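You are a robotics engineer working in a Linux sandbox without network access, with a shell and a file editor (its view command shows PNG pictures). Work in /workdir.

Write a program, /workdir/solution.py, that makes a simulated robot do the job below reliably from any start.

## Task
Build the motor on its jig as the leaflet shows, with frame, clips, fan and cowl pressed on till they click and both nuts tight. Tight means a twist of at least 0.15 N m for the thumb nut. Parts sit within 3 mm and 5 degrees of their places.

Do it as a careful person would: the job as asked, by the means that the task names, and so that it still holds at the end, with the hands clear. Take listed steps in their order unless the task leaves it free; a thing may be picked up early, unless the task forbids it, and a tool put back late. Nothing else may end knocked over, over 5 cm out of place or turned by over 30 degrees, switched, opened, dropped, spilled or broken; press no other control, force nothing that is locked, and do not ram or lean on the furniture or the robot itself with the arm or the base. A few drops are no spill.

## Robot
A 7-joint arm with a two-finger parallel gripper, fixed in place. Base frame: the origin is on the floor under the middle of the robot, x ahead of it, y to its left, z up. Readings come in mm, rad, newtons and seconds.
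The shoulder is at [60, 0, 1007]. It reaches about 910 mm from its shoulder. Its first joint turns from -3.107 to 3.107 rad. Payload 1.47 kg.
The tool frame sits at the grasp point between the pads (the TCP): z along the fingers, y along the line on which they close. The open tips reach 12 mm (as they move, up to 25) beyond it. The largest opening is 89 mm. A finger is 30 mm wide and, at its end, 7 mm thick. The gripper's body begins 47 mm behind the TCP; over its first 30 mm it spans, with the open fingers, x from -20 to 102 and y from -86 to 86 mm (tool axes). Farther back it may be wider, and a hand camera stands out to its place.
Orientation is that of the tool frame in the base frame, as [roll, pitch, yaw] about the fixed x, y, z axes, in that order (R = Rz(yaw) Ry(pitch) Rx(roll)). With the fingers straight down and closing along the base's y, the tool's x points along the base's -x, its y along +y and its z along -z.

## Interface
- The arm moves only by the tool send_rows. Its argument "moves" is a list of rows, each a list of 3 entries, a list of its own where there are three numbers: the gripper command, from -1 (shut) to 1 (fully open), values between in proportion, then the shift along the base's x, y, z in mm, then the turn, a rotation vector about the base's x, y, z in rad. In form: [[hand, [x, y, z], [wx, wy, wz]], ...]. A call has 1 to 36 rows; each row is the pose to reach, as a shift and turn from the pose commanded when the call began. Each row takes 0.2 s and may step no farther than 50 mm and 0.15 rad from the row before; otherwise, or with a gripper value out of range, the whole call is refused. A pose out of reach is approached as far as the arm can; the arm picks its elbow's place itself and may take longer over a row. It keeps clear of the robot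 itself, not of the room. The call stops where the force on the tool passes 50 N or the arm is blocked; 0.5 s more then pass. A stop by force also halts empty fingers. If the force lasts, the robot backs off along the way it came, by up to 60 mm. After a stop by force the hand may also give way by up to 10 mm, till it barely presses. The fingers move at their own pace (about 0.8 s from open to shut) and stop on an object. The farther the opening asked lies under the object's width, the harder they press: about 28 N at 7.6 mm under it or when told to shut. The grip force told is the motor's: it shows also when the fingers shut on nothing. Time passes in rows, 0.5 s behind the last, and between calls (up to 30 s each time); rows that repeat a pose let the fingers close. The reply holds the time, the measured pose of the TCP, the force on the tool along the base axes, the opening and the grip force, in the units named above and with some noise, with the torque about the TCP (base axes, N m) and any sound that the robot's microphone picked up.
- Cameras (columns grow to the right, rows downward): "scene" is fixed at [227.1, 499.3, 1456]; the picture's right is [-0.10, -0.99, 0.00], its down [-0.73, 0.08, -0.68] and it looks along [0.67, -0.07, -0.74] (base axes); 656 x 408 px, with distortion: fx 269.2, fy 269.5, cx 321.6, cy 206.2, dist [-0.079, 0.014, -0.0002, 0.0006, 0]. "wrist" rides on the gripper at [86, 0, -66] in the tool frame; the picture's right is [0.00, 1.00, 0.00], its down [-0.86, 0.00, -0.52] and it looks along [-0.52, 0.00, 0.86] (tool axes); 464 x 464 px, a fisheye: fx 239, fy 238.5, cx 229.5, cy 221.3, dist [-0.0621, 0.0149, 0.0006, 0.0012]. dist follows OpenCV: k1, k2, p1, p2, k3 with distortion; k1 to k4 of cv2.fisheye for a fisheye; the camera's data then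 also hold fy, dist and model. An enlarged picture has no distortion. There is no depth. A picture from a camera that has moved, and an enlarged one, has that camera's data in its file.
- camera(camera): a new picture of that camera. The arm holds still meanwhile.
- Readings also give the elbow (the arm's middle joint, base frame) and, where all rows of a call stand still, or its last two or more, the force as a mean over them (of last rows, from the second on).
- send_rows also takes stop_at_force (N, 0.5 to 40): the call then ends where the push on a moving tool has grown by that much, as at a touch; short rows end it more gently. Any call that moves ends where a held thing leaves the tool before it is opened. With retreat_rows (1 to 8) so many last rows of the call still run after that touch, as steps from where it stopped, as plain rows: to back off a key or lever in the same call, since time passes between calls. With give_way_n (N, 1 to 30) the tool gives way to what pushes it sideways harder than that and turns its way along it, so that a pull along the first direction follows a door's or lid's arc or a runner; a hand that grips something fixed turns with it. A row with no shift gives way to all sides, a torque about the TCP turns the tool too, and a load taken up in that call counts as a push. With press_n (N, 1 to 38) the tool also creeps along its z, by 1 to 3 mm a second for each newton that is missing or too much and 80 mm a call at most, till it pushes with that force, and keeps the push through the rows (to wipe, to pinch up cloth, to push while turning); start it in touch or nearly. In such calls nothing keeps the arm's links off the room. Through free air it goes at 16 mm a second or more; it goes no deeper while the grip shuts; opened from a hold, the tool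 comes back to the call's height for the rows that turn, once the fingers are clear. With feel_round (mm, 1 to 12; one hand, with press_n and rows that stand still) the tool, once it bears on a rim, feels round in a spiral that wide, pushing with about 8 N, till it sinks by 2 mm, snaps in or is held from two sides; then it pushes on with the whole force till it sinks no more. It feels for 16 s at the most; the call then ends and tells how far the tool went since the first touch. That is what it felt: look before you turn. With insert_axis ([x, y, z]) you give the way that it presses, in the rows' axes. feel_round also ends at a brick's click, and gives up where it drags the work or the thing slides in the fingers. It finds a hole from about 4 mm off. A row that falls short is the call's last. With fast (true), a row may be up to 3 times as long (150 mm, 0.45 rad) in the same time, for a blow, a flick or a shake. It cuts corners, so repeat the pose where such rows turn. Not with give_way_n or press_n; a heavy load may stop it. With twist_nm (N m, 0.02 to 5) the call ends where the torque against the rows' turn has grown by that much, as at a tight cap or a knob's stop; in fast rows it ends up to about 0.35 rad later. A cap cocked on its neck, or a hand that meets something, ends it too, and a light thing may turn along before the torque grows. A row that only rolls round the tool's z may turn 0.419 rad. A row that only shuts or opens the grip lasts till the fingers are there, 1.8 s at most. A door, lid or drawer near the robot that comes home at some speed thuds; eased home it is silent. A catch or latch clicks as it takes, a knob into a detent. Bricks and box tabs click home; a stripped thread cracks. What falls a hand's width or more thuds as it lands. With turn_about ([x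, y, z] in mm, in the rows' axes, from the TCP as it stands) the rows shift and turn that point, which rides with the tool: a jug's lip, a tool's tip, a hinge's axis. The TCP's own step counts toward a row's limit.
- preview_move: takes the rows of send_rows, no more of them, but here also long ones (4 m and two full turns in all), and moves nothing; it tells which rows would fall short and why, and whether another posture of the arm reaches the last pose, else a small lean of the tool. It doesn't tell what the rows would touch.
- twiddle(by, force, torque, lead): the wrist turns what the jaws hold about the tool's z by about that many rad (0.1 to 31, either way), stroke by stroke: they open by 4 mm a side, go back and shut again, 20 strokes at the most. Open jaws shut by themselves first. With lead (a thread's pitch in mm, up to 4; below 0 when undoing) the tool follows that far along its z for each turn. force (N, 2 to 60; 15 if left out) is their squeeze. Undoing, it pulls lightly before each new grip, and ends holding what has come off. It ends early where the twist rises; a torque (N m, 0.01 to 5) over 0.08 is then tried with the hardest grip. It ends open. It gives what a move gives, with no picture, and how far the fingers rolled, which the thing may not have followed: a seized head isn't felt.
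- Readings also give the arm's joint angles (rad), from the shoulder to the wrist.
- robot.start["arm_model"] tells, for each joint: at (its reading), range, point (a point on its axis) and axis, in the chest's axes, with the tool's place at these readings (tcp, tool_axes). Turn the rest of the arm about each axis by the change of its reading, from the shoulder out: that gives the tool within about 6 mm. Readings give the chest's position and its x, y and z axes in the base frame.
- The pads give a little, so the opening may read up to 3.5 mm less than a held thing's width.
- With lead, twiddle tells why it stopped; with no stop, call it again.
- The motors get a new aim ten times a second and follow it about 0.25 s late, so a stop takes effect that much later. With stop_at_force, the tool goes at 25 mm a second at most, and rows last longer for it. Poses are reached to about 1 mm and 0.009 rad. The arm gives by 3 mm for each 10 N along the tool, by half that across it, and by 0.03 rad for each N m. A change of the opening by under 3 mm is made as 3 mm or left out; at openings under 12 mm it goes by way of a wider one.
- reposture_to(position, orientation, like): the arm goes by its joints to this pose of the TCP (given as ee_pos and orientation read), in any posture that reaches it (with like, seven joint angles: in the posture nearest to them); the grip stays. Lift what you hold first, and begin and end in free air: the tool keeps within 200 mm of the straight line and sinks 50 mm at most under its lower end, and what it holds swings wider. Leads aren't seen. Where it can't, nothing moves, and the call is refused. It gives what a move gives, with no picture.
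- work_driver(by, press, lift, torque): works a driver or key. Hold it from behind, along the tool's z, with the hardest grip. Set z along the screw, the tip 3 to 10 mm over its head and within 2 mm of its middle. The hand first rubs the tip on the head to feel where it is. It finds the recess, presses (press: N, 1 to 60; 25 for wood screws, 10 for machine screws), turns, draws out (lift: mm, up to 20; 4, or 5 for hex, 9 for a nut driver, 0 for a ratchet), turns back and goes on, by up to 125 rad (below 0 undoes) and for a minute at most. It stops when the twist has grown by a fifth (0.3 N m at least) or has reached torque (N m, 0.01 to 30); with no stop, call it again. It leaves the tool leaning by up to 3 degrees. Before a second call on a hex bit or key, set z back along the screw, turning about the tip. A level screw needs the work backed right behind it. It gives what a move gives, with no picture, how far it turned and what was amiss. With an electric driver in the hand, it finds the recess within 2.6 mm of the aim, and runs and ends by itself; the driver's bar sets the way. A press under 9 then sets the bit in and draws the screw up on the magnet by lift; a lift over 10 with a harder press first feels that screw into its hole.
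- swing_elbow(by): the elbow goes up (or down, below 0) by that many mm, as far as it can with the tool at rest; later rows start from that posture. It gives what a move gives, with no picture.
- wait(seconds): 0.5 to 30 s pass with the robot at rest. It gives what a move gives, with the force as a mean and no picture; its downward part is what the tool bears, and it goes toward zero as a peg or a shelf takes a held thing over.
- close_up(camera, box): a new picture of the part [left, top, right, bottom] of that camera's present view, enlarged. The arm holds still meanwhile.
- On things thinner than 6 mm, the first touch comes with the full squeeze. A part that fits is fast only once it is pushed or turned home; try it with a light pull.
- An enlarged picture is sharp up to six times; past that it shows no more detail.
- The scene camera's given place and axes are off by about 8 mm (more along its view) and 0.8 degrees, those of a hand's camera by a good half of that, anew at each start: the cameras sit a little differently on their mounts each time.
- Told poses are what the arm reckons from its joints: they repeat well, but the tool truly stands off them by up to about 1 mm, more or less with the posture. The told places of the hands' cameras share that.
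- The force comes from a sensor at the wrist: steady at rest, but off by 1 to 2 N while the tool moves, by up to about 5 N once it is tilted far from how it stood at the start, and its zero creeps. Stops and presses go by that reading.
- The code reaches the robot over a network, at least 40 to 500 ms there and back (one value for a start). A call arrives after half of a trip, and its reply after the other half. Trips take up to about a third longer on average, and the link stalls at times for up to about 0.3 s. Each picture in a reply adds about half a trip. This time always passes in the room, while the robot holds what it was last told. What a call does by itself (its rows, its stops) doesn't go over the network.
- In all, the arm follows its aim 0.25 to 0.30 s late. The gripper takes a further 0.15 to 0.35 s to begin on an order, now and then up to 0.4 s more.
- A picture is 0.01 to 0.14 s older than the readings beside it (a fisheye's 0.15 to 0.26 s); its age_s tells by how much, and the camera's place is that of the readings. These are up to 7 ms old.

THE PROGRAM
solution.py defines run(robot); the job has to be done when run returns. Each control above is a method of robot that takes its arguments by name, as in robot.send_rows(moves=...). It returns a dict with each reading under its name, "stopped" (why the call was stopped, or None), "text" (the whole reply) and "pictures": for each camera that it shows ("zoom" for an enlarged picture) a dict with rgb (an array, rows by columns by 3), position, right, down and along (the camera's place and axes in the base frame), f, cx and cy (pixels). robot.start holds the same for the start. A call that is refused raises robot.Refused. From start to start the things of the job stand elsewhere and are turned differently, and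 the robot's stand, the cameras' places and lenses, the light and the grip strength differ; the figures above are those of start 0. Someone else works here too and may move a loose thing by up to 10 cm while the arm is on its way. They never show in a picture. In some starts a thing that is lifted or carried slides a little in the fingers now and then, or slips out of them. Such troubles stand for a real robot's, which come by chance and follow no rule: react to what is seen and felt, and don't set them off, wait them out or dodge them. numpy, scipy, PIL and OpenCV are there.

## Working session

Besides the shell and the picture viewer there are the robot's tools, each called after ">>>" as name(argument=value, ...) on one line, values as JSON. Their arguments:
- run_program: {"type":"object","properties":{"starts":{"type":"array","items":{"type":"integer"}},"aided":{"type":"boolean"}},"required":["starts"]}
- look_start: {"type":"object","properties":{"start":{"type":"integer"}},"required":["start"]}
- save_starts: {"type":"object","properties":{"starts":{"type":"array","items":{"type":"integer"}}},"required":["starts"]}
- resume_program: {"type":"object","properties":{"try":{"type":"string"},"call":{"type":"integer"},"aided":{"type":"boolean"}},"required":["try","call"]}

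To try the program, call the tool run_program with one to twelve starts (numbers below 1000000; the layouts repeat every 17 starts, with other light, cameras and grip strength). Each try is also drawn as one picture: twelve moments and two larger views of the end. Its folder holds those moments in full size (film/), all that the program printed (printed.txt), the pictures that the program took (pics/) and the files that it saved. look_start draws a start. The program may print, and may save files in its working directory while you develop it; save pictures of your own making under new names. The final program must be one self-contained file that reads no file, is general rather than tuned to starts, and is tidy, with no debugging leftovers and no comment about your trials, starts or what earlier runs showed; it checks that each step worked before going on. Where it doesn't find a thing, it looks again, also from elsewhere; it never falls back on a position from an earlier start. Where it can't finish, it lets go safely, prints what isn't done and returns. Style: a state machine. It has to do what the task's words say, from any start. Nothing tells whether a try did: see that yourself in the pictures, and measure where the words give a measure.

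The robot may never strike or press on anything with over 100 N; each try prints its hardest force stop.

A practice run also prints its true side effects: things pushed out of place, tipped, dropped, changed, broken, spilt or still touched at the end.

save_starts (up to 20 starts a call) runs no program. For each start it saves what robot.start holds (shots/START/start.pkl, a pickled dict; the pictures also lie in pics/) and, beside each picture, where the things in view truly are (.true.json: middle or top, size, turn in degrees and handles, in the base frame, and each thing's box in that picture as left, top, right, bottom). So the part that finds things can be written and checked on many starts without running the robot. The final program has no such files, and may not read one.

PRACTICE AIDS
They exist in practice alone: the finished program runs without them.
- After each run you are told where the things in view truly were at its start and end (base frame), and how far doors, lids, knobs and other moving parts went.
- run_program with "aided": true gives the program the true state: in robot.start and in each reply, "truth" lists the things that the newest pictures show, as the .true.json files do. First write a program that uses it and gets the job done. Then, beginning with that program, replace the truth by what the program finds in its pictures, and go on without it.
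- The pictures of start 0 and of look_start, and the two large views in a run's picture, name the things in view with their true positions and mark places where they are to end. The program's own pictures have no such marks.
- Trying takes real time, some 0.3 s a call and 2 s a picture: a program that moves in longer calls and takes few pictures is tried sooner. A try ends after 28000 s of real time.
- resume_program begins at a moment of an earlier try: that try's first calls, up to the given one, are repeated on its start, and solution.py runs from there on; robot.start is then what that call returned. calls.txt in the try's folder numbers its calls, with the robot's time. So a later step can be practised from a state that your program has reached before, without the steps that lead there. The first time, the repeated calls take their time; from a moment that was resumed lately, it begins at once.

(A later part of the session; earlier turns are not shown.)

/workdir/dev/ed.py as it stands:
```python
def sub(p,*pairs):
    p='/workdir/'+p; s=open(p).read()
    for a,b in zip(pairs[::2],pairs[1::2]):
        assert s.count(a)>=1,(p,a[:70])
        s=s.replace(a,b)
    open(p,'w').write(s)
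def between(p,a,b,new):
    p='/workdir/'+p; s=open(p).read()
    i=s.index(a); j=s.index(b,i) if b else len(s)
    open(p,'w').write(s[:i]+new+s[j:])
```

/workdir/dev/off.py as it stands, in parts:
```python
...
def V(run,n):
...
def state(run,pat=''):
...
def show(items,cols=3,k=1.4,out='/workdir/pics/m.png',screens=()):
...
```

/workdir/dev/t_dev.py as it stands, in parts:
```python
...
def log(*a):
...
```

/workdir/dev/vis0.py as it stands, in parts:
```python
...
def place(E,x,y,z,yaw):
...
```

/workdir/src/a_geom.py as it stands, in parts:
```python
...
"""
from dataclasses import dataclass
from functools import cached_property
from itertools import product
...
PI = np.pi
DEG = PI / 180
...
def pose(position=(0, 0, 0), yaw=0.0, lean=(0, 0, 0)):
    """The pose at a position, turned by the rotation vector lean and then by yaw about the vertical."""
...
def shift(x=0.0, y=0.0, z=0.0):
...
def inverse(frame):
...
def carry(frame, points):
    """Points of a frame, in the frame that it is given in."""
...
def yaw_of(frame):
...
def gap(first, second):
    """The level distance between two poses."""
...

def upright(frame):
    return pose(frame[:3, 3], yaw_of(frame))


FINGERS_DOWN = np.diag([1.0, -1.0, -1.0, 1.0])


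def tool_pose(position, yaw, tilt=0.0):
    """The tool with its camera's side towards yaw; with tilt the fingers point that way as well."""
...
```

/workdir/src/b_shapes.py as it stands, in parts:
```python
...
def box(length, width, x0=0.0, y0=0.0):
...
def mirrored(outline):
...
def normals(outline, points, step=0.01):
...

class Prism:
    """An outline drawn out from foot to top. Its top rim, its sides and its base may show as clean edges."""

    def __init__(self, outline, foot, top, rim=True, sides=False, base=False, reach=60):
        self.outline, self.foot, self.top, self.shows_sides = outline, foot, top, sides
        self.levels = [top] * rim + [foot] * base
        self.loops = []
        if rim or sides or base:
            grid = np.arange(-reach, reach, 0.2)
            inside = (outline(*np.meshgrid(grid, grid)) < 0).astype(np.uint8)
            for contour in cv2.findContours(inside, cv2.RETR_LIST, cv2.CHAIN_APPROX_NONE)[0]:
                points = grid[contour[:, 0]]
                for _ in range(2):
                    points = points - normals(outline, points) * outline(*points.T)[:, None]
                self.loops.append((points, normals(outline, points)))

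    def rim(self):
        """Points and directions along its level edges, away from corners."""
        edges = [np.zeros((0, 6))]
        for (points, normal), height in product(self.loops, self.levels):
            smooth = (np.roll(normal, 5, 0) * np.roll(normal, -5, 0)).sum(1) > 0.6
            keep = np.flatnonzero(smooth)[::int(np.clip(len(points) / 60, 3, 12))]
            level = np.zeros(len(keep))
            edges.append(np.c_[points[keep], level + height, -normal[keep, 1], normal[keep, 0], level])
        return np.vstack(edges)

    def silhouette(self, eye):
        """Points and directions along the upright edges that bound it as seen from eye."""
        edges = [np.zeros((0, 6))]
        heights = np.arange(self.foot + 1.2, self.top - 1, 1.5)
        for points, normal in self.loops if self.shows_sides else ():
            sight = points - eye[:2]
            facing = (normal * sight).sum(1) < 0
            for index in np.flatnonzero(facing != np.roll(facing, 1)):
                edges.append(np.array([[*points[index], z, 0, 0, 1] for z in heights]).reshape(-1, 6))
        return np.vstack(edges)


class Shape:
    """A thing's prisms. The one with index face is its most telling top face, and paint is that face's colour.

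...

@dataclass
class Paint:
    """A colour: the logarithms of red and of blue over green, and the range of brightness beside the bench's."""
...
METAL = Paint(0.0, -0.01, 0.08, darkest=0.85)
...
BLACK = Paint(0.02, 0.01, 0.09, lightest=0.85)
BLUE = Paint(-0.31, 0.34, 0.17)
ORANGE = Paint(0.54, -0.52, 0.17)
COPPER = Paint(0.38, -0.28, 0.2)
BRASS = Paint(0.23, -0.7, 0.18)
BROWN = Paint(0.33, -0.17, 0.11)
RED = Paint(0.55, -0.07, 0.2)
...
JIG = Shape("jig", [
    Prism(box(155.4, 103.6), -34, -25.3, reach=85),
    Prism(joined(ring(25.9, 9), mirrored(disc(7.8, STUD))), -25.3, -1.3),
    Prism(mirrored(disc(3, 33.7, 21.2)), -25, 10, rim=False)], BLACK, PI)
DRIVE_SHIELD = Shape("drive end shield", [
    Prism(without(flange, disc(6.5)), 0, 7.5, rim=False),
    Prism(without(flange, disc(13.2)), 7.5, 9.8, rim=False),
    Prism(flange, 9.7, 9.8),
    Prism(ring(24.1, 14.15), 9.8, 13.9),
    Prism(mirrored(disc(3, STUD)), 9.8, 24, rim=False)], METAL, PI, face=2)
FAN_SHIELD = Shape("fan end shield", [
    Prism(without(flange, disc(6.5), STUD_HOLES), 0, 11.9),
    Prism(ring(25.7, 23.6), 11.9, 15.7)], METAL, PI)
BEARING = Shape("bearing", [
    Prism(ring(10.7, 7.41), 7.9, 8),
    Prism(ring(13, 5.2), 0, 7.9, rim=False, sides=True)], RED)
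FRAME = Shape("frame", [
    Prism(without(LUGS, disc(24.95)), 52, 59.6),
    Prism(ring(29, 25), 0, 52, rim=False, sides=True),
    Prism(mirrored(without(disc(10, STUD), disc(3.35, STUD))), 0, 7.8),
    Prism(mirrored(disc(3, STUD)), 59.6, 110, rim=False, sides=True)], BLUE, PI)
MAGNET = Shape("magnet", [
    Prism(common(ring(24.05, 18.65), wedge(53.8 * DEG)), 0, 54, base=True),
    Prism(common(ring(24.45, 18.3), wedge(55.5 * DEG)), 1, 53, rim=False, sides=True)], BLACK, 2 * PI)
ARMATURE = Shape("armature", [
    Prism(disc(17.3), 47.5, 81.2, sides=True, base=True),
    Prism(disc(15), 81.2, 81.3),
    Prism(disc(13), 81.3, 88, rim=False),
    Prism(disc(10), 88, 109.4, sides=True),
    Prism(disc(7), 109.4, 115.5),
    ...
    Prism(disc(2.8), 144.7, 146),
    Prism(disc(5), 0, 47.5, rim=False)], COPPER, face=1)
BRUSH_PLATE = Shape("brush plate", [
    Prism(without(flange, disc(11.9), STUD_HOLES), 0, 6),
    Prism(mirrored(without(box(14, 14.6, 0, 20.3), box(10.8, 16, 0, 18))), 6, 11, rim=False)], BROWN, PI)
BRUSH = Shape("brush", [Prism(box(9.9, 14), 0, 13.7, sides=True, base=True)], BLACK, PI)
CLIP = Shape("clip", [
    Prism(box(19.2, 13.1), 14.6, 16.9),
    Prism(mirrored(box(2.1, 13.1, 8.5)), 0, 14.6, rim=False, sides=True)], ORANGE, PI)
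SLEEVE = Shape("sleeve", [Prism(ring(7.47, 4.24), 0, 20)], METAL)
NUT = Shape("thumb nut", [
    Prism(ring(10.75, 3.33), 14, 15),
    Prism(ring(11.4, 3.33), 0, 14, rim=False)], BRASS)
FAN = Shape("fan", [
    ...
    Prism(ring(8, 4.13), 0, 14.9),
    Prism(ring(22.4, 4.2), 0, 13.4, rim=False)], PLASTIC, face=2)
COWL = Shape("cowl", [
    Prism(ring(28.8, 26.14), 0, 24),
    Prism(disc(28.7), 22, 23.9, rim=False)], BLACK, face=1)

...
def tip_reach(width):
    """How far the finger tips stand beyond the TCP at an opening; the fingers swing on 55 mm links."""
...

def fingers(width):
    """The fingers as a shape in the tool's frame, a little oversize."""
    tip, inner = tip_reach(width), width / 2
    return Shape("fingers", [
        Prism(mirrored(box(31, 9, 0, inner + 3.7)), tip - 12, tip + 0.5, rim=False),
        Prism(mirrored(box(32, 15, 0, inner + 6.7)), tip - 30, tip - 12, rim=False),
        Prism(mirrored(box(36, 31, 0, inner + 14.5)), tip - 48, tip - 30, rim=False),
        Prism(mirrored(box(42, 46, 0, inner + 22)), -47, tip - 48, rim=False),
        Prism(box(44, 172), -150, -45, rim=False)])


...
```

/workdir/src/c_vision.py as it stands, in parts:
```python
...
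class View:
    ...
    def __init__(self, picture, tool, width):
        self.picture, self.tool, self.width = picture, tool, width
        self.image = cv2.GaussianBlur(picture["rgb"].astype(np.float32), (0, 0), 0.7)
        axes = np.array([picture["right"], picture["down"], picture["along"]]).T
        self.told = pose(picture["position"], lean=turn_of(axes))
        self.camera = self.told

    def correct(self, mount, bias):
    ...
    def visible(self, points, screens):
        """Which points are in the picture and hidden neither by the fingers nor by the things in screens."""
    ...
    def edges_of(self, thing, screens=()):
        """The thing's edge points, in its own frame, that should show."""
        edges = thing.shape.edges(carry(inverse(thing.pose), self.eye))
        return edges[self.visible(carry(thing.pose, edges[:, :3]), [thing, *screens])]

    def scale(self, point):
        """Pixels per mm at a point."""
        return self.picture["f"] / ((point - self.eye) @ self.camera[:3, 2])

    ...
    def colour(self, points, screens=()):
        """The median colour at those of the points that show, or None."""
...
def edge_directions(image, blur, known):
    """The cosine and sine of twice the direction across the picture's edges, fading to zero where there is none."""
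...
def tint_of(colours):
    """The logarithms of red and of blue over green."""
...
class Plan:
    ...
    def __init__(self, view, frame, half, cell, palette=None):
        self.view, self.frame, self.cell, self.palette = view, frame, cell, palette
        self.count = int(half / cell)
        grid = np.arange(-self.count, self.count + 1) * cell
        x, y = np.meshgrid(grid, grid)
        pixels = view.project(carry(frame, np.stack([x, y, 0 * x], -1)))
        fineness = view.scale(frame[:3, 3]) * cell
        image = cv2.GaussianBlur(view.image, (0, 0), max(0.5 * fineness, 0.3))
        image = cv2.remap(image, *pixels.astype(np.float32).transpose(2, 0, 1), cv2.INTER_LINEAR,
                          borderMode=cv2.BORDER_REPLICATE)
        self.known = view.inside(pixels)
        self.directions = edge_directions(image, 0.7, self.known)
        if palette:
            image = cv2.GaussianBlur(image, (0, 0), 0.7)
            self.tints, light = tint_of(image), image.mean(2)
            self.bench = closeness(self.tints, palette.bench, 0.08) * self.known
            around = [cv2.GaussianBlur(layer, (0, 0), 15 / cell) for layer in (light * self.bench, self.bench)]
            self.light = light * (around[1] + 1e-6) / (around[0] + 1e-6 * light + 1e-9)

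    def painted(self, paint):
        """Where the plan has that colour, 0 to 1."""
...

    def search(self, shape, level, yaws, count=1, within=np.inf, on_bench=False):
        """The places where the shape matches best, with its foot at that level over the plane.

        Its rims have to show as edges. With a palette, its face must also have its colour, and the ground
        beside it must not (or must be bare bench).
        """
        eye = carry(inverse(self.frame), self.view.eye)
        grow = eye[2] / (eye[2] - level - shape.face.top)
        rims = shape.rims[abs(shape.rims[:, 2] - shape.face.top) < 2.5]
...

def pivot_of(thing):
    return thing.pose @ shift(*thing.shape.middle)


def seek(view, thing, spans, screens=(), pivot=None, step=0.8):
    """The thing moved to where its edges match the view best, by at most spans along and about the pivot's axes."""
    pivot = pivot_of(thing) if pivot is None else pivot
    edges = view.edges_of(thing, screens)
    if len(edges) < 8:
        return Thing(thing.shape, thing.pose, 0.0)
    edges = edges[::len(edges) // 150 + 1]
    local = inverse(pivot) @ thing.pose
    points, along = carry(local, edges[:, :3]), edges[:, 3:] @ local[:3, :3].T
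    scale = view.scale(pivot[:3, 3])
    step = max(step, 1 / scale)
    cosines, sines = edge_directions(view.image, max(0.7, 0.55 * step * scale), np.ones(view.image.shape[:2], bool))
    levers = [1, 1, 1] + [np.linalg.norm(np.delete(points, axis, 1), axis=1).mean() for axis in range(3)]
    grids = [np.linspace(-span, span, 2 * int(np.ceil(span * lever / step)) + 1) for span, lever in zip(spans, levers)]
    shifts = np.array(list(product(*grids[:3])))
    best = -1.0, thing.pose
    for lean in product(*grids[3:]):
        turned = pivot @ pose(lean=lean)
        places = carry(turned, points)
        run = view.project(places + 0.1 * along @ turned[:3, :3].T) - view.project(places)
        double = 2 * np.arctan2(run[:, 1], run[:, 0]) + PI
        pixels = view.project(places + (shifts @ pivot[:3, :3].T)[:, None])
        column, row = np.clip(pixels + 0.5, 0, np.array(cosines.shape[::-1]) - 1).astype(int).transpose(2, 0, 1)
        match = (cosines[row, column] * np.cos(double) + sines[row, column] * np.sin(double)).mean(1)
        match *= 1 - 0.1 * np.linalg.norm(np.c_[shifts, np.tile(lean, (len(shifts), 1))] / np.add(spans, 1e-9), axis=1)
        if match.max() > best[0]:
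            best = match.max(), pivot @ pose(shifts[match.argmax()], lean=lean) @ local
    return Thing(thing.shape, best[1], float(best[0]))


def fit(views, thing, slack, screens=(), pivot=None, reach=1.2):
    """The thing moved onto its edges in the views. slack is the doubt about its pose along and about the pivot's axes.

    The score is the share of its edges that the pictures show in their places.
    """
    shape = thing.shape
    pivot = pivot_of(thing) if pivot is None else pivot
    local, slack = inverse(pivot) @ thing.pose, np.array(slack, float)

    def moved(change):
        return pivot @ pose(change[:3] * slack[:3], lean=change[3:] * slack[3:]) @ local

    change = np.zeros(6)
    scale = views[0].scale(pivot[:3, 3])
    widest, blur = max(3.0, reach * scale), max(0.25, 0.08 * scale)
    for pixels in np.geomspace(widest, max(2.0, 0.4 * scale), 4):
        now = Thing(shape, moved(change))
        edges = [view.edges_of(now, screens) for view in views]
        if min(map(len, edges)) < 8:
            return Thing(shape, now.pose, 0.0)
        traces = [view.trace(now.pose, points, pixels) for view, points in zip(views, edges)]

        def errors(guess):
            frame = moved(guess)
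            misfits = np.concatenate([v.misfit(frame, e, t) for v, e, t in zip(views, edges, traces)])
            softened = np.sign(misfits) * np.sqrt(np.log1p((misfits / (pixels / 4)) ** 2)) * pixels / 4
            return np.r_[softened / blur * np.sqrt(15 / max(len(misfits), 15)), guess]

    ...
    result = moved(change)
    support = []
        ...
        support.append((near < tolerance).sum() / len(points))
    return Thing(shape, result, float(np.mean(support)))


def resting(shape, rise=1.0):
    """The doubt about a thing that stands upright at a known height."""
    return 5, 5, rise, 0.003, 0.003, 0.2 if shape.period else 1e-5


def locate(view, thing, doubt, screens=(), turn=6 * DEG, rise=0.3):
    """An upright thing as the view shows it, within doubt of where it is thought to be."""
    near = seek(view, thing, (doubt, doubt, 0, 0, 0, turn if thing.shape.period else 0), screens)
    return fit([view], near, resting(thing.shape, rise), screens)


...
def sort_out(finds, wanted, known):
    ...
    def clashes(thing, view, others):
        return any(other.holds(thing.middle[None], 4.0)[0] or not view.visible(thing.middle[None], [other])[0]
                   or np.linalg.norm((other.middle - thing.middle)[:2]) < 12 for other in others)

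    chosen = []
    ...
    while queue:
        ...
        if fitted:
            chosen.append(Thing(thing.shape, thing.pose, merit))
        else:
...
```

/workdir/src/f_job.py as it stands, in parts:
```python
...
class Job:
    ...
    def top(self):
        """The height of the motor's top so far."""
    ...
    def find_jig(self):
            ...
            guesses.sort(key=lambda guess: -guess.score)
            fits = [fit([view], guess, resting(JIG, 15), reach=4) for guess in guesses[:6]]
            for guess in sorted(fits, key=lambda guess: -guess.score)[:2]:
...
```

View /workdir/runs/021_start2/film.png

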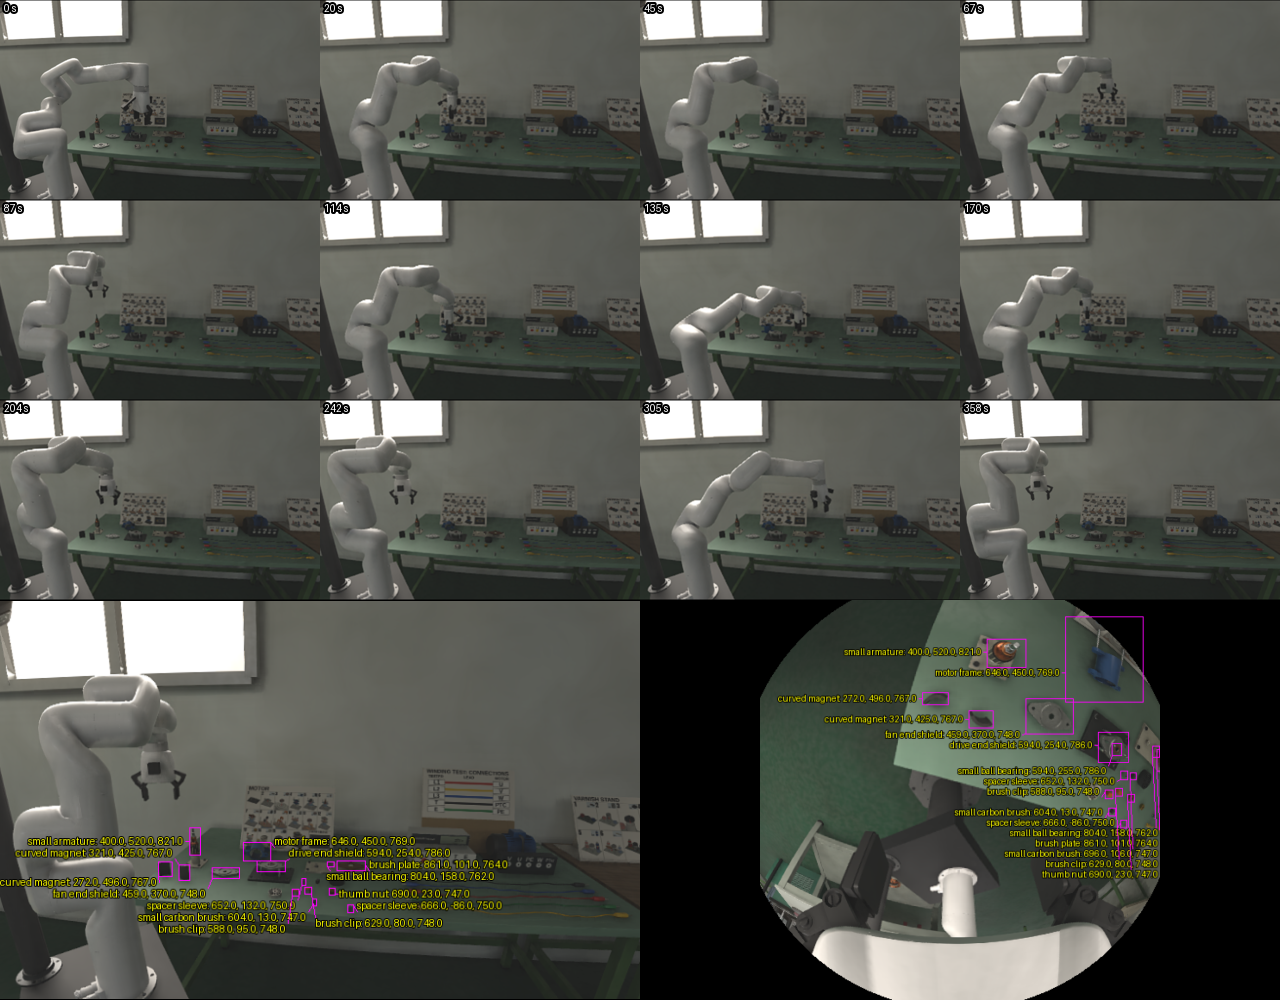

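```bash
cd /workdir; cat > dev/x6.py <<'E'
from off import *
show([V('021_start3',n) for n in (181,202,188,223,268,344,103,124)],cols=4,k=0.9)
E
cd dev; python3 x6.py; grep -n "SETBACK\|search call\|survey call" ../runs/021_start{2,5,7}/log.txt ../runs/020_start{3,5}/log.txt | cut -c9-120 | awk 'NR<60' | grep -v "no .* is to be seen" | head -40
```

```text
021_start2/log.txt:18:== 0 drive end shield survey call 20 real 41
021_start2/log.txt:101:!! SETBACK bring the frame slipped out of the fingers
021_start2/log.txt:105:== 2 frame search call 84 real 155
021_start2/log.txt:108:== 2 frame survey call 86 real 157
021_start2/log.txt:122:== 2 frame survey call 103 real 175
021_start2/log.txt:136:== 2 frame survey call 120 real 192
021_start2/log.txt:150:== 2 frame survey call 137 real 208
021_start2/log.txt:164:== 2 frame survey call 154 real 224
021_start2/log.txt:178:== 2 frame survey call 171 real 241
021_start5/log.txt:18:== 0 drive end shield survey call 20 real 37
021_start5/log.txt:137:!! SETBACK pick the magnet did not come up with the fingers
021_start5/log.txt:140:== 3 magnet search call 108 real 178
021_start5/log.txt:366:!! SETBACK approach the clip is not where it was
021_start5/log.txt:369:== 10 clip search call 255 real 338
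021_start5/log.txt:420:!! SETBACK bring the sleeve slipped out of the fingers
021_start5/log.txt:424:== 11 sleeve search call 289 real 381
021_start5/log.txt:427:== 11 sleeve survey call 291 real 383
021_start5/log.txt:470:== 12 sleeve survey call 327 real 420
021_start5/log.txt:504:!! SETBACK insert the sleeve does not go in
021_start5/log.txt:517:!! SETBACK insert the sleeve does not go in
021_start5/log.txt:529:!! SETBACK insert the sleeve does not go in
021_start5/log.txt:541:!! SETBACK insert the sleeve does not go in
021_start5/log.txt:553:!! SETBACK insert the sleeve does not go in
021_start5/log.txt:565:!! SETBACK insert the sleeve does not go in
021_start7/log.txt:18:== 0 drive end shield survey call 20 real 36
021_start7/log.txt:366:!! SETBACK bring the clip slipped out of the fingers
021_start7/log.txt:370:== 10 clip search call 262 real 341
021_start7/log.txt:373:== 10 clip survey call 264 real 344
021_start7/log.txt:387:== 10 clip survey call 281 real 362
021_start7/log.txt:401:== 10 clip survey call 298 real 379
021_start7/log.txt:415:== 10 clip survey call 315 real 395
021_start7/log.txt:429:== 10 clip survey call 332 real 410
021_start7/log.txt:443:== 10 clip survey call 349 real 427
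020_start3/log.txt:18:== 0 drive end shield survey call 20 real 37
020_start3/log.txt:40:!! SETBACK bring the arm was held up on its way
020_start3/log.txt:44:== 0 drive end shield search call 43 real 89
020_start3/log.txt:53:!! SETBACK approach the drive end shield is not where it was
020_start3/log.txt:56:== 0 drive end shield search call 48 real 94
020_start3/log.txt:65:!! SETBACK approach the drive end shield is not where it was
020_start3/log.txt:68:== 0 drive end shield search call 53 real 100
```

View /workdir/pics/m.png

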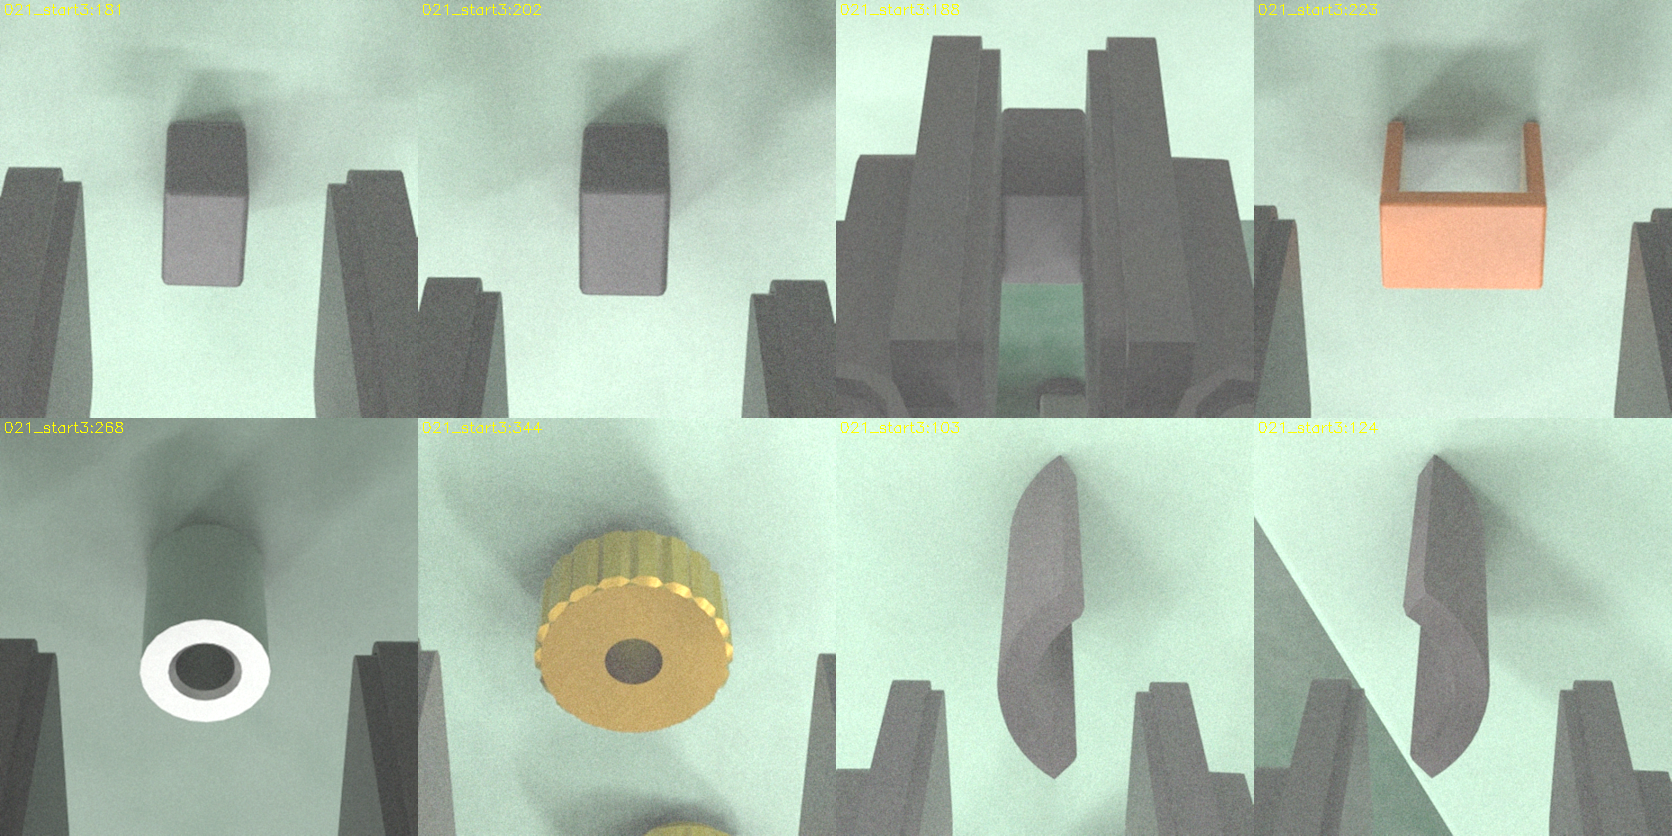

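```bash
cd /workdir; cat > dev/x6.py <<'E'
from off import *
import re,collections
A=collections.defaultdict(list)
for f in glob.glob('/workdir/runs/021_*/log.txt'):
    st=None; fits=[]
    for l in open(f):
        m=re.match(r'== (\d+) (.*) (\w+) call',l)
        if m:
            if st and fits and ok:
                if st[1]=='bring': A[st].append(max(fits[:-1] or [9]))
                elif st[1] in('approach','check'): A[st].append(fits[-1])
            st=(m[2],m[3]); fits=[]; ok=True
        m=re.match(r'   fit \S+ s(\S+)',l)
        if m: fits.append(float(m[1]))
        if 'SETBACK' in l: ok=False
for n in dict.fromkeys(k[0] for k in A): print(f'{n:18}',*[f"{s} {np.sort(A[n,s])[:3]}" for s in('approach','bring','check')])
vs=[V('021_start2',86),V('021_start5',291),V('021_start7',264),V('020_start3',45),V('020_start5',72),V('021_start4',32)]
job=state('021_start4','0036')
L=carry(job.jig.pose,np.array([[x,y,-34] for x in range(-300,301,20) for y in (155,200,250)]))
show(vs[:5]+[(vs[5],[L])],cols=3,k=1.1)
E
cd dev; ls ../runs/020_start5/views | sed -n 12,24p | tr '\n' ' '; python3 x6.py
```

```text
0052.pkl 0053.pkl 0060.pkl 0063.pkl 0065.pkl 0072.pkl 0074.pkl 0076.pkl 0078.pkl 0080.pkl 0082.pkl 0084.pkl 0086.pkl drive end shield   approach [0.89 0.92 0.94] bring [0.8  0.81 0.82] check [0.7  0.77 0.78]
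bearing            approach [0.96 0.96 0.97] bring [0.98 1.   1.  ] check [0.76 0.97 0.99]
frame              approach [0.77 0.78 0.8 ] bring [0.7  0.71 0.72] check [0.72 0.72 0.73]
magnet             approach [0.81 0.82 0.84] bring [0.79 0.81 0.81] check [0.76 0.87 0.87]
armature           approach [0.77 0.78 0.79] bring [0.78 0.8  0.8 ] check [0.4  0.52 0.64]
brush plate        approach [0.78 0.78 0.8 ] bring [0.71 0.72 0.72] check [0.68 0.69 0.75]
brush              approach [0.85 0.87 0.88] bring [0.83 0.83 0.84] check [0.67 0.69 0.69]
clip               approach [0.77 0.77 0.77] bring [0.92 0.92 0.94] check [0.82 0.83 0.87]
sleeve             approach [0.54 0.92 0.95] bring [0.43 0.44 0.45] check [0.7  0.89 0.92]
fan end shield     approach [0.77 0.81 0.83] bring [0.46 0.75 0.78] check [0.71 0.77 0.8 ]
thumb nut          approach [0.95 0.96 0.97] bring [0.91 0.91 0.97] check [0.72 0.75 0.9 ]
fan                approach [1. 1. 1.] bring [0.96 0.96 0.97] check [1. 1. 1.]
cowl               approach [0.94 0.96 0.98] bring [0.81 0.83 0.88] check [0.69 0.77 0.85]
```

View /workdir/pics/m.png

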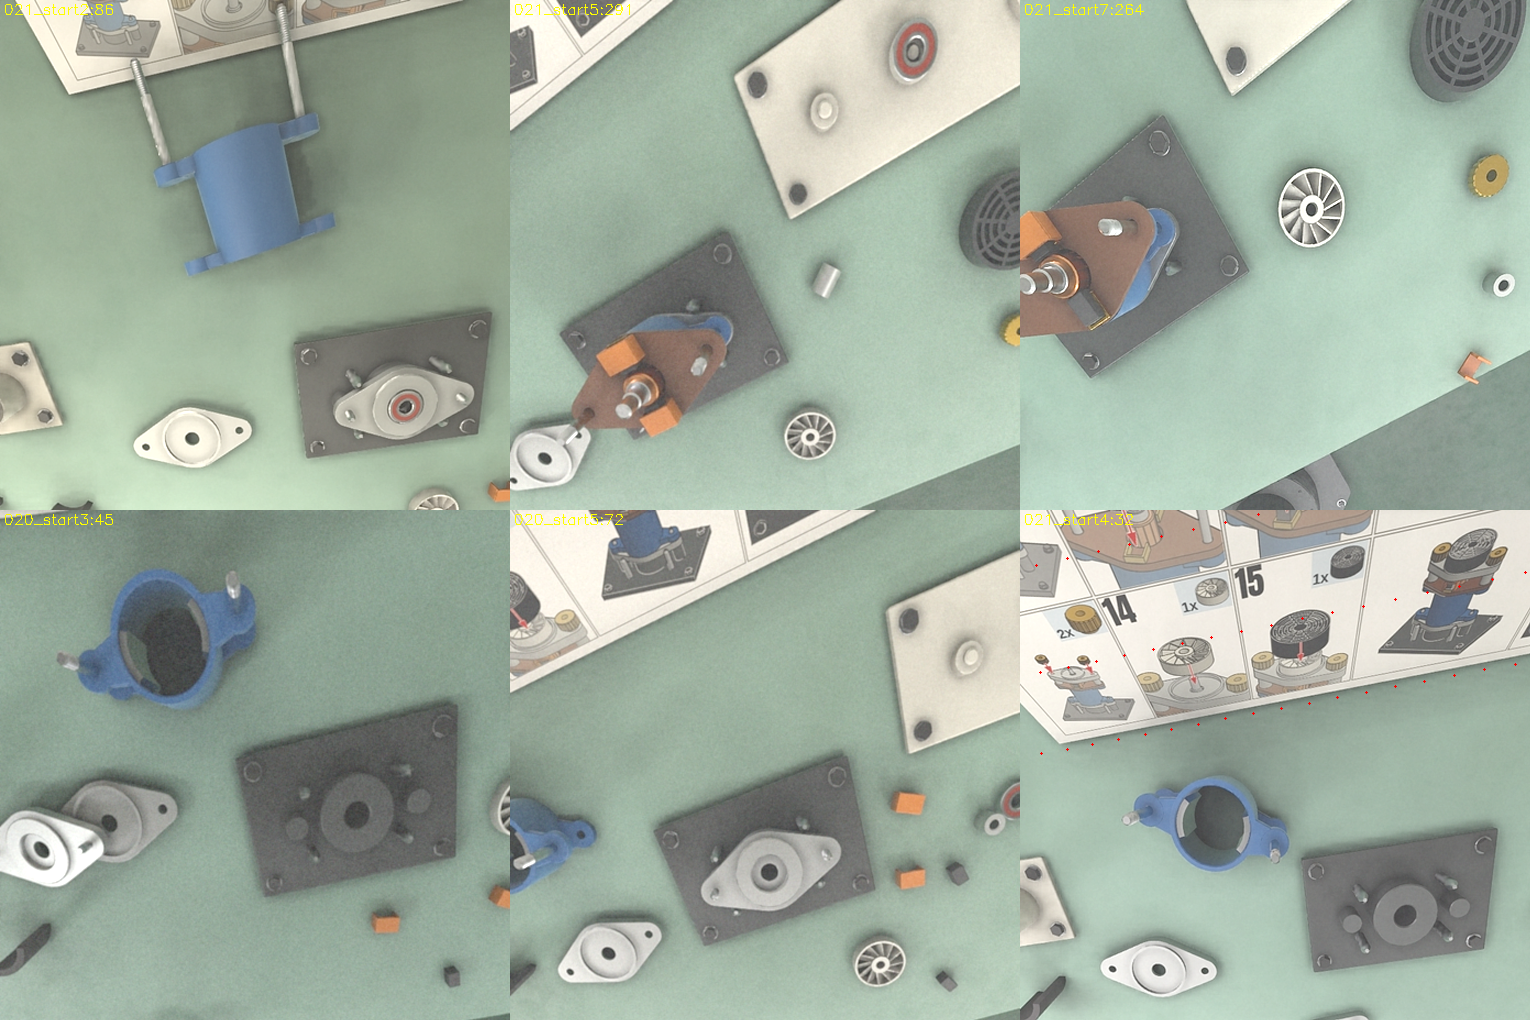

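```bash
cd /workdir; cp -r src src_021; cd dev; cat > e1.py <<'E'
from ed import *
sub('src/a_geom.py',
'from dataclasses import dataclass\n','from dataclasses import dataclass, replace\n',
'''def upright(frame):
    return pose(frame[:3, 3], yaw_of(frame))
''','''def upright(frame):
    return pose(frame[:3, 3], yaw_of(frame))


def leaning(x=0.0, y=0.0):
    """A turn by so many degrees about the own y axis and then about the x axis."""
    return pose(lean=(x * DEG, 0, 0)) @ pose(lean=(0, y * DEG, 0))
''')
between('src/b_shapes.py','class Prism:','@dataclass\nclass Paint:','''class Prism:
    """An outline drawn out from foot to top. From above, its top rim, its sides and its base may show as clean edges."""

    def __init__(self, outline, foot, top, rim=True, sides=False, base=False):
        self.outline, self.foot, self.top, self.shows_sides = outline, foot, top, sides
        self.levels = [top] * rim + [foot] * base

    @cached_property
    def loops(self):
        """Points along the outline, with their normals."""
        grid = np.arange(-80, 80, 0.2)
        inside = (self.outline(*np.meshgrid(grid, grid)) < 0).astype(np.uint8)
        loops = []
        for contour in cv2.findContours(inside, cv2.RETR_LIST, cv2.CHAIN_APPROX_NONE)[0]:
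            points = grid[contour[:, 0]]
            for _ in range(2):
                points = points - normals(self.outline, points) * self.outline(*points.T)[:, None]
            loops.append((points, normals(self.outline, points)))
        return loops

    def rim(self, levels):
        """Points and directions along its level edges, away from corners."""
        edges = [np.zeros((0, 6))]
        for height in levels:
            for points, normal in self.loops:
                smooth = (np.roll(normal, 5, 0) * np.roll(normal, -5, 0)).sum(1) > 0.6
                keep = np.flatnonzero(smooth)[::int(np.clip(len(points) / 60, 3, 12))]
                level = np.zeros(len(keep))
                edges.append(np.c_[points[keep], level + height, -normal[keep, 1], normal[keep, 0], level])
        return np.vstack(edges)

    def silhouette(self, eye):
        """Points and directions along the upright edges that bound it as seen from eye."""
        edges = [np.zeros((0, 6))]
        heights = np.arange(self.foot + 1.2, self.top - 1, 1.5)
        for points, normal in self.loops:
            facing = (normal * (points - eye[:2])).sum(1) < 0
            for index in np.flatnonzero(facing != np.roll(facing, 1)):
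                edges.append(np.array([[*points[index], z, 0, 0, 1] for z in heights]).reshape(-1, 6))
        return np.vstack(edges)

    def skin(self, spacing):
        """Points all over its sides and its top."""
        around = np.vstack([points[::round(spacing / 0.25)] for points, _ in self.loops])
        x, y = (axis.ravel() for axis in np.meshgrid(*[np.arange(-80, 80, spacing)] * 2))
        heights = np.linspace(self.foot, self.top, int((self.top - self.foot) / spacing) + 2)
        return np.vstack([np.c_[x, y, 0 * x + self.top][self.outline(x, y) < 0]]
                         + [np.c_[around, np.full(len(around), z)] for z in heights])


class Shape:
    """A thing's prisms. The one with index face is its most telling top face, and paint is that face's colour.

    It looks the same after a turn by period (0 for a round thing), and upside down as well if it is reversible.
    Fallen over, it lies in one of the rests, which are given as for leaning().
    """

    def __init__(self, name, prisms, paint=None, period=0.0, face=0, reversible=False, rests=()):
        self.name, self.prisms, self.paint, self.period = name, prisms, paint, period
        self.face = prisms[face]
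        self.height = max(prism.top for prism in prisms)
        self.flips = [pose()] + [shift(z=self.height) @ leaning(y=180)] * reversible
        self.rests = [pose()] + [leaning(*rest) for rest in rests]

    @cached_property
    def rims(self):
        return np.vstack([prism.rim(prism.levels) for prism in self.prisms])

    @cached_property
    def all_rims(self):
        return np.vstack([prism.rim([prism.foot, prism.top][prism.top - prism.foot < 1.5:]) for prism in self.prisms])

    @cached_property
    def cloud(self):
        return np.vstack([prism.skin(3.0) for prism in self.prisms])

    @cached_property
    def skin(self):
        return np.vstack([prism.skin(1.0) for prism in self.prisms])

    @cached_property
    def radius(self):
        return np.linalg.norm(self.cloud[:, :2], axis=1).max()

    @cached_property
    def centre(self):
        """About its centre of mass."""
        return self.skin.mean(0)

    @cached_property
    def size(self):
        """How far it reaches from its centre."""
        return np.linalg.norm(self.cloud - self.centre, axis=1).max()

    @cached_property
    def middle(self):
        spots = self.spots(-np.inf, 0)
        return (spots.min(0) + spots.max(0)) / 2

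    def holds(self, points, margin=0.0):
        """Which of the points (in its own frame) lie inside it, grown by the margin."""
        inside = np.zeros(points.shape[:-1], bool)
        for prism in self.prisms:
            level = (points[..., 2] > prism.foot - margin) & (points[..., 2] < prism.top + margin)
            inside[level] |= prism.outline(points[level][:, 0], points[level][:, 1]) < margin
        return inside

    def hides(self, points, eye):
        """Which of the points it hides from the eye, all in its own frame."""
        rays = eye - points
        start = 0.8 / np.linalg.norm(rays, axis=1)
        leave = (np.linalg.norm(points[:, :2], axis=1) + self.radius) / (np.linalg.norm(rays[:, :2], axis=1) + 1e-9)
        hidden = np.zeros(len(points), bool)
        for prism in self.prisms:
            ends = (np.array([[prism.foot + 0.15], [prism.top - 0.15]]) - points[:, 2]) / (rays[:, 2] + 1e-9)
            low, high = np.maximum(ends.min(0), start), np.minimum(ends.max(0), np.minimum(leave, 1.0))
            open_to = np.flatnonzero((high > low) & ~hidden)
            shares = low[open_to] + np.linspace(0, 1, 20)[:, None] ** 2 * (high - low)[open_to]
            x, y = (points[open_to, :2] + shares[..., None] * rays[open_to, :2]).transpose(2, 0, 1)
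            hidden[open_to] = (prism.outline(x, y) < -0.15).any(0)
        return hidden

    def edges(self, eye, complete):
        """Its clean edges as seen from above, or all its edges."""
        sides = [prism.silhouette(eye) for prism in self.prisms if complete or prism.shows_sides]
        return np.vstack([self.all_rims if complete else self.rims] + sides)

    def spots(self, low, high):
        """Points on the plane of its face whose distance from the face's outline lies between low and high."""
        grid = np.linspace(-1, 1, 48) * (self.radius + max(high, 0))
        x, y = (axis.ravel() for axis in np.meshgrid(grid, grid))
        distance = self.face.outline(x, y)
        keep = (distance > low) & (distance < high)
        return np.c_[x[keep], y[keep], np.full(keep.sum(), self.face.top)]


''')
sub('src/b_shapes.py',
'Prism(box(155.4, 103.6), -34, -25.3, reach=85),','Prism(box(155.4, 103.6), -34, -25.05),',
'-25.3, -1.3),','-25.05, -1.05),',
'9.8, 24, rim=False)], METAL, PI, face=2)','9.8, 24, rim=False)], METAL, PI, face=2, rests=[(180, 0)])',
'11.9, 15.7)], METAL, PI)','11.9, 15.7)], METAL, PI, rests=[(180, 0)])',
'sides=True)], RED)','sides=True)], RED, reversible=True, rests=[(90, 0)])',
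'''59.6, 110, rim=False, sides=True)], BLUE, PI)''','''59.6, 110, rim=False, sides=True)], BLUE, PI,
    rests=[(90, 0, roll) for roll in range(-24, 25, 12)])''',
'''1, 53, rim=False, sides=True)], BLACK, 2 * PI)''','''1, 53, rim=False, sides=True)], BLACK, 2 * PI,
    reversible=True, rests=[(90, 0), (-90, 0)])''',
'rim=False)], COPPER, face=1)','rim=False)], COPPER, face=1, rests=[(76, 0), (90, 0), (101, 0)])',
'6, 11, rim=False)], BROWN, PI)','6, 11, rim=False)], BROWN, PI,\n    rests=[(180, 0)])',
'base=True)], BLACK, PI)','base=True)], BLACK, PI,\n              reversible=True, rests=[(0, 90)])',
'sides=True)], ORANGE, PI)','sides=True)], ORANGE, PI,\n    rests=[(90, 0), (0, 90), (180, 0)])',
'0, 20)], METAL)','0, 20)], METAL, reversible=True, rests=[(90, 0)])',
'rim=False)], BRASS)','rim=False)], BRASS, reversible=True, rests=[(90, 0)])',
'PLASTIC, face=2)','PLASTIC, face=2, rests=[(90, 0), (180, 0)])',
'BLACK, face=1)','BLACK, face=1, rests=[(90, 0), (180, 0)])',
)
sub('src/a_geom.py','''def leaning(x=0.0, y=0.0):
    """A turn by so many degrees about the own y axis and then about the x axis."""
    return pose(lean=(x * DEG, 0, 0)) @ pose(lean=(0, y * DEG, 0))''','''def leaning(x=0.0, y=0.0, z=0.0):
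    """A turn by so many degrees about the z axis, then about the y axis and then about the x axis."""
    return pose(lean=Rotation.from_euler("zyx", (z, y, x), degrees=True).as_rotvec())''')
between('src/b_shapes.py','def fingers(width):',None,'''def hand_blocks(width):
    """One side of the hand as blocks in the tool's frame, a little oversize: their least and greatest x, y and z."""
    tip, inner = tip_reach(width), width / 2
    return np.array([
        [(-15.5, inner - 0.8, tip - 12), (15.5, inner + 8.2, tip + 0.5)],
        [(-16, inner - 0.8, tip - 30), (16, inner + 14.2, tip - 12)],
        [(-18, inner - 1, tip - 48), (18, inner + 30, tip - 30)],
        [(-21, inner - 1, -47), (21, inner + 45, tip - 48)],
        [(-22, -86, -150), (22, 86, -45)],
        [(0, -35, -150), (104, 35, -45)],
        [(-42, -55, -300), (60, 55, -77)]])


def fingers(width):
    """The fingers and the palm as a shape in the tool's frame."""
    shape = Shape("fingers", [Prism(mirrored(box(*(high - low)[:2], *(high + low)[:2] / 2)), low[2], high[2])
                              for low, high in hand_blocks(width)[:5]])
    shape.radius = 90.0
    return shape


def clearance(tool, width, points):
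    """How near the hand comes to the points on its way along its fingers to a pose."""
    local = carry(inverse(tool), points)
    local[:, 1] = abs(local[:, 1])
    return min(np.c_[low[:2] - local[:, :2], local - high].max(1).min(initial=np.inf) for low, high in hand_blocks(width))


def underside(tool, width):
    """The height of the hand's lowest corner."""
    up = tool[2, :3].copy()
    up[1] = -abs(up[1])
    return tool[2, 3] + (hand_blocks(width) * up).min(1).sum(1).min()


@dataclass(eq=False)
class Thing:
    """A shape somewhere, and how well the pictures bear that out (0 to 1). A stray may lie any way up."""
    shape: Shape
    pose: np.ndarray
    score: float = 1.0
    stray: bool = False

    @property
    def middle(self):
        """The middle of its face, or a stray's centre."""
        return carry(self.pose, self.shape.centre if self.stray else self.shape.middle)

    @property
    def cloud(self):
        return carry(self.pose, self.shape.cloud)

    @property
    def bottom(self):
        return self.cloud[:, 2].min()

    @property
    def bounds(self):
        """Points that a picture of it should take in."""
        rims = self.shape.rims[:, :3]
        return self.cloud if self.stray else carry(self.pose, np.vstack([rims, rims * [1, 1, 0]]))

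    def holds(self, points, margin=0.0):
        return self.shape.holds(carry(inverse(self.pose), points), margin)

    def moved(self, frame, score=1.0):
        return replace(self, pose=frame, score=score)

''')
sub('src/c_vision.py',
'edges = thing.shape.edges(carry(inverse(thing.pose), self.eye))','edges = thing.shape.edges(carry(inverse(thing.pose), self.eye), thing.stray)',
'        self.camera = self.told\n','        self.camera, self.edge_maps = self.told, {}\n',
'''    def scale(self, point):''','''    def edge_map(self, blur):
        blur = round(blur, 1)
        if blur not in self.edge_maps:
            self.edge_maps[blur] = edge_directions(self.image, blur, np.ones(self.image.shape[:2], bool))
        return self.edge_maps[blur]

    def scale(self, point):''',
'cosines, sines = edge_directions(view.image, max(0.7, 0.55 * step * scale), np.ones(view.image.shape[:2], bool))','cosines, sines = view.edge_map(max(0.7, 0.55 * step * scale))',
'return Thing(thing.shape, thing.pose, 0.0)','return thing.moved(thing.pose, 0.0)',
'return Thing(thing.shape, best[1], float(best[0]))','return thing.moved(best[1], float(best[0]))',
'    shape = thing.shape\n    pivot = pivot_of(thing) if pivot is None else pivot\n    local, slack','    pivot = pivot_of(thing) if pivot is None else pivot\n    local, slack',
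'now = Thing(shape, moved(change))','now = thing.moved(moved(change))',
'return Thing(shape, now.pose, 0.0)','return now.moved(now.pose, 0.0)',
'return Thing(shape, result, float(np.mean(support)))','return thing.moved(result, float(np.mean(support)))',
'''def pivot_of(thing):
    return thing.pose @ shift(*thing.shape.middle)''','''def pivot_of(thing):
    return shift(*thing.middle)''',
'''            image = cv2.GaussianBlur(image, (0, 0), 0.7)
            self.tints, light = tint_of(image), image.mean(2)
''','''            image = cv2.GaussianBlur(image, (0, 0), 0.7)
            self.tints, light = tint_of(image), image.mean(2)
            self.shade = np.log(light + 5)
''',
'''    def search(self, shape, level''','''    def covered(self, things):
        """Where the plan shows any of the things."""
        eye = carry(inverse(self.frame), self.view.eye)
        mask = np.zeros(self.known.shape, np.uint8)
        for thing in things:
            points = carry(inverse(self.frame), thing.cloud)
            spots = eye[:2] + (points[:, :2] - eye[:2]) * eye[2] / (eye[2] - points[:, 2:])
            cells = np.round(spots / self.cell).astype(int) + self.count
            column, row = cells[((cells >= 0) & (cells < len(mask))).all(1)].T
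            mask[row, column] = 1
        return cv2.dilate(mask, np.ones([2 * round(3 / self.cell) + 1] * 2, np.uint8)) > 0

    def newcomers(self, earlier, gone, known, shape):
        """Points on the plane where the shape may have come to lie since an earlier plan from the same place.

        The things in gone were in that one, and those in known are in this one.
        """
        both = self.known & earlier.known
        shade = self.shade - earlier.shade
        change = np.maximum(np.linalg.norm(self.tints - earlier.tints, axis=2) / 0.1,
                            abs(shade - np.median(shade[both])) / 0.4)
        new = ((change > 1) | earlier.covered(gone)) & (self.bench < 0.5) & both & ~self.covered(known)
        new = cv2.morphologyEx(new.astype(np.float32), cv2.MORPH_OPEN, np.ones((2, 2)))
        heat = cv2.GaussianBlur(new * (0.4 + self.painted(shape.paint)), (0, 0), 0.4 * shape.size / self.cell)
        rows, columns = np.indices(heat.shape)
        spots = []
        while heat.max() > 0.1 and len(spots) < 3:
            row, column = np.unravel_index(heat.argmax(), heat.shape)
            spots.append(carry(self.frame, ((column - self.count) * self.cell, (row - self.count) * self.cell, 0)))
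            heat[np.hypot(rows - row, columns - column) * self.cell < 1.2 * shape.size] = 0
        return spots

    def search(self, shape, level''',
'''def resting(shape, rise=1.0):
    """The doubt about a thing that stands upright at a known height."""
    return 5, 5, rise, 0.003, 0.003, 0.2 if shape.period else 1e-5


def locate(view, thing, doubt, screens=(), turn=6 * DEG, rise=0.3):
    """An upright thing as the view shows it, within doubt of where it is thought to be."""
    near = seek(view, thing, (doubt, doubt, 0, 0, 0, turn if thing.shape.period else 0), screens)
    return fit([view], near, resting(thing.shape, rise), screens)
''','''def locate(view, thing, doubt, screens=(), turn=6 * DEG):
    """A thing at a known height and lean as the view shows it, within doubt of where it is thought to be."""
    turns = thing.stray or thing.shape.period > 0
    near = seek(view, thing, (doubt, doubt, 0, 0, 0, turn * turns), screens)
    lean = 0.02 if thing.stray else 0.003
    return fit([view], near, (5, 5, 0.3, lean, lean, 0.2 * turns + 1e-5), screens)


def identify(views, shape, spot, screens):
    """The shape as it lies on or a little over a spot, any way up, according to two views."""
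    step, doubt = max(shape.size / 16, 0.9), 6 + 0.3 * shape.size
    guesses = []
    for index, rest in enumerate(shape.rests):
        period = shape.period if abs(rest[2, 2]) > 0.99 else PI * (1 + (len(shape.flips) == 1 or shape.period > PI))
        for yaw in np.arange(0, period or 1e-9, 7.5 * DEG):
            thing = Thing(shape, pose(yaw=yaw) @ rest, stray=True)
            thing.pose = shift(*spot[:2] - thing.middle[:2], spot[2] + 3 - thing.bottom) @ thing.pose
            guesses.append((index, seek(views[0], thing, (doubt, doubt, 0, 0, 0, 0), step=step)))
    guesses.sort(key=lambda guess: -guess[1].score)
    fits = []
    for rank, (index, guess) in enumerate(guesses):
        if rank < 5 or sum(other == index for other, _ in guesses[:rank]) < 2:
            sight = views[0].eye - guess.middle
            pivot = pose(guess.middle, lean=np.cross((0, 0, 1), sight) / np.linalg.norm(sight))
            near = seek(views[1], guess, (0, 0, 14, 20 * DEG, 20 * DEG, 0), pivot=pivot, step=step)
            for start in (near, guess):
                fits.append(fit(views, start, (4, 4, 4, 0.2, 0.2, 0.2), screens, reach=2.5 * step))
    best = max(fits, key=lambda thing: thing.score)
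    return fit(views, best, (2, 2, 2, 0.1, 0.1, 0.1), screens)
''',
'''        return any(other.holds(thing.middle[None], 4.0)[0] or not view.visible(thing.middle[None], [other])[0]
                   or np.linalg.norm((other.middle - thing.middle)[:2]) < 12 for other in others)''',
'''        near = [other for other in others if gap(other.pose, thing.pose) < 160]
        return any(other.holds(thing.cloud, -0.5).mean() > 0.02 or not view.visible(thing.middle[None], [other])[0]
                   or np.linalg.norm((other.middle - thing.middle)[:2]) < 10 for other in near)''',
'chosen.append(Thing(thing.shape, thing.pose, merit))','chosen.append(thing.moved(upright(thing.pose), merit))',
)
sub('src/f_job.py','resting(JIG, 15)','(5, 5, 15, 0.003, 0.003, 0.2)')
E
python3 e1.py; ./build.sh; cat > x6.py <<'E'
from off import *
job=state('021_start2','0036')
items=[]
for run,a,b,sh,near in [('021_start2',86,None,FRAME,(646,450)),('021_start5',291,None,SLEEVE,None),('021_start7',264,None,CLIP,None)]:
    import os
    print(run,[int(f[:4]) for f in sorted(os.listdir(f'/workdir/runs/{run}/views'))if int(f[:4])>=a][:12])
t=time.time()
for s in (FRAME,SLEEVE,CLIP,MAGNET,ARMATURE,BRUSH,DRIVE_SHIELD): print(s.name,len(s.cloud),len(s.skin),len(s.all_rims),s.centre,s.size,s.radius)
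print(time.time()-t)
E
python3 x6.py
```

```text
021_start2 [86, 88, 90, 92, 94, 96, 98, 100, 102, 105, 107, 109]
021_start5 [291, 293, 295, 297, 299, 301, 303, 305, 307, 309, 315, 316]
021_start7 [264, 266, 268, 270, 272, 274, 276, 278, 280, 283, 285, 287]
frame 3894 31594 1120 [ 0.   -0.   34.94] 88.00516209236605 52.99324981241191
sleeve 238 1924 220 [ 0.    0.   10.62] 12.987067218661315 7.470000000000001
clip 238 1803 260 [-0.03 -0.06 10.33] 15.454863252248575 11.5624816832438
magnet 1377 11580 242 [-0.07 18.12 28.08] 34.042990146289576 24.450000000000003
armature 1687 12802 867 [-0.   -0.   77.03] 77.18910724698944 17.300000000000004
brush 132 1002 130 [-0.04 -0.1   7.65] 11.347268632530293 8.487638069568574
drive end shield 2703 20381 1112 [-0.    0.    9.03] 54.750174694882496 54.0
0.3072376251220703
```

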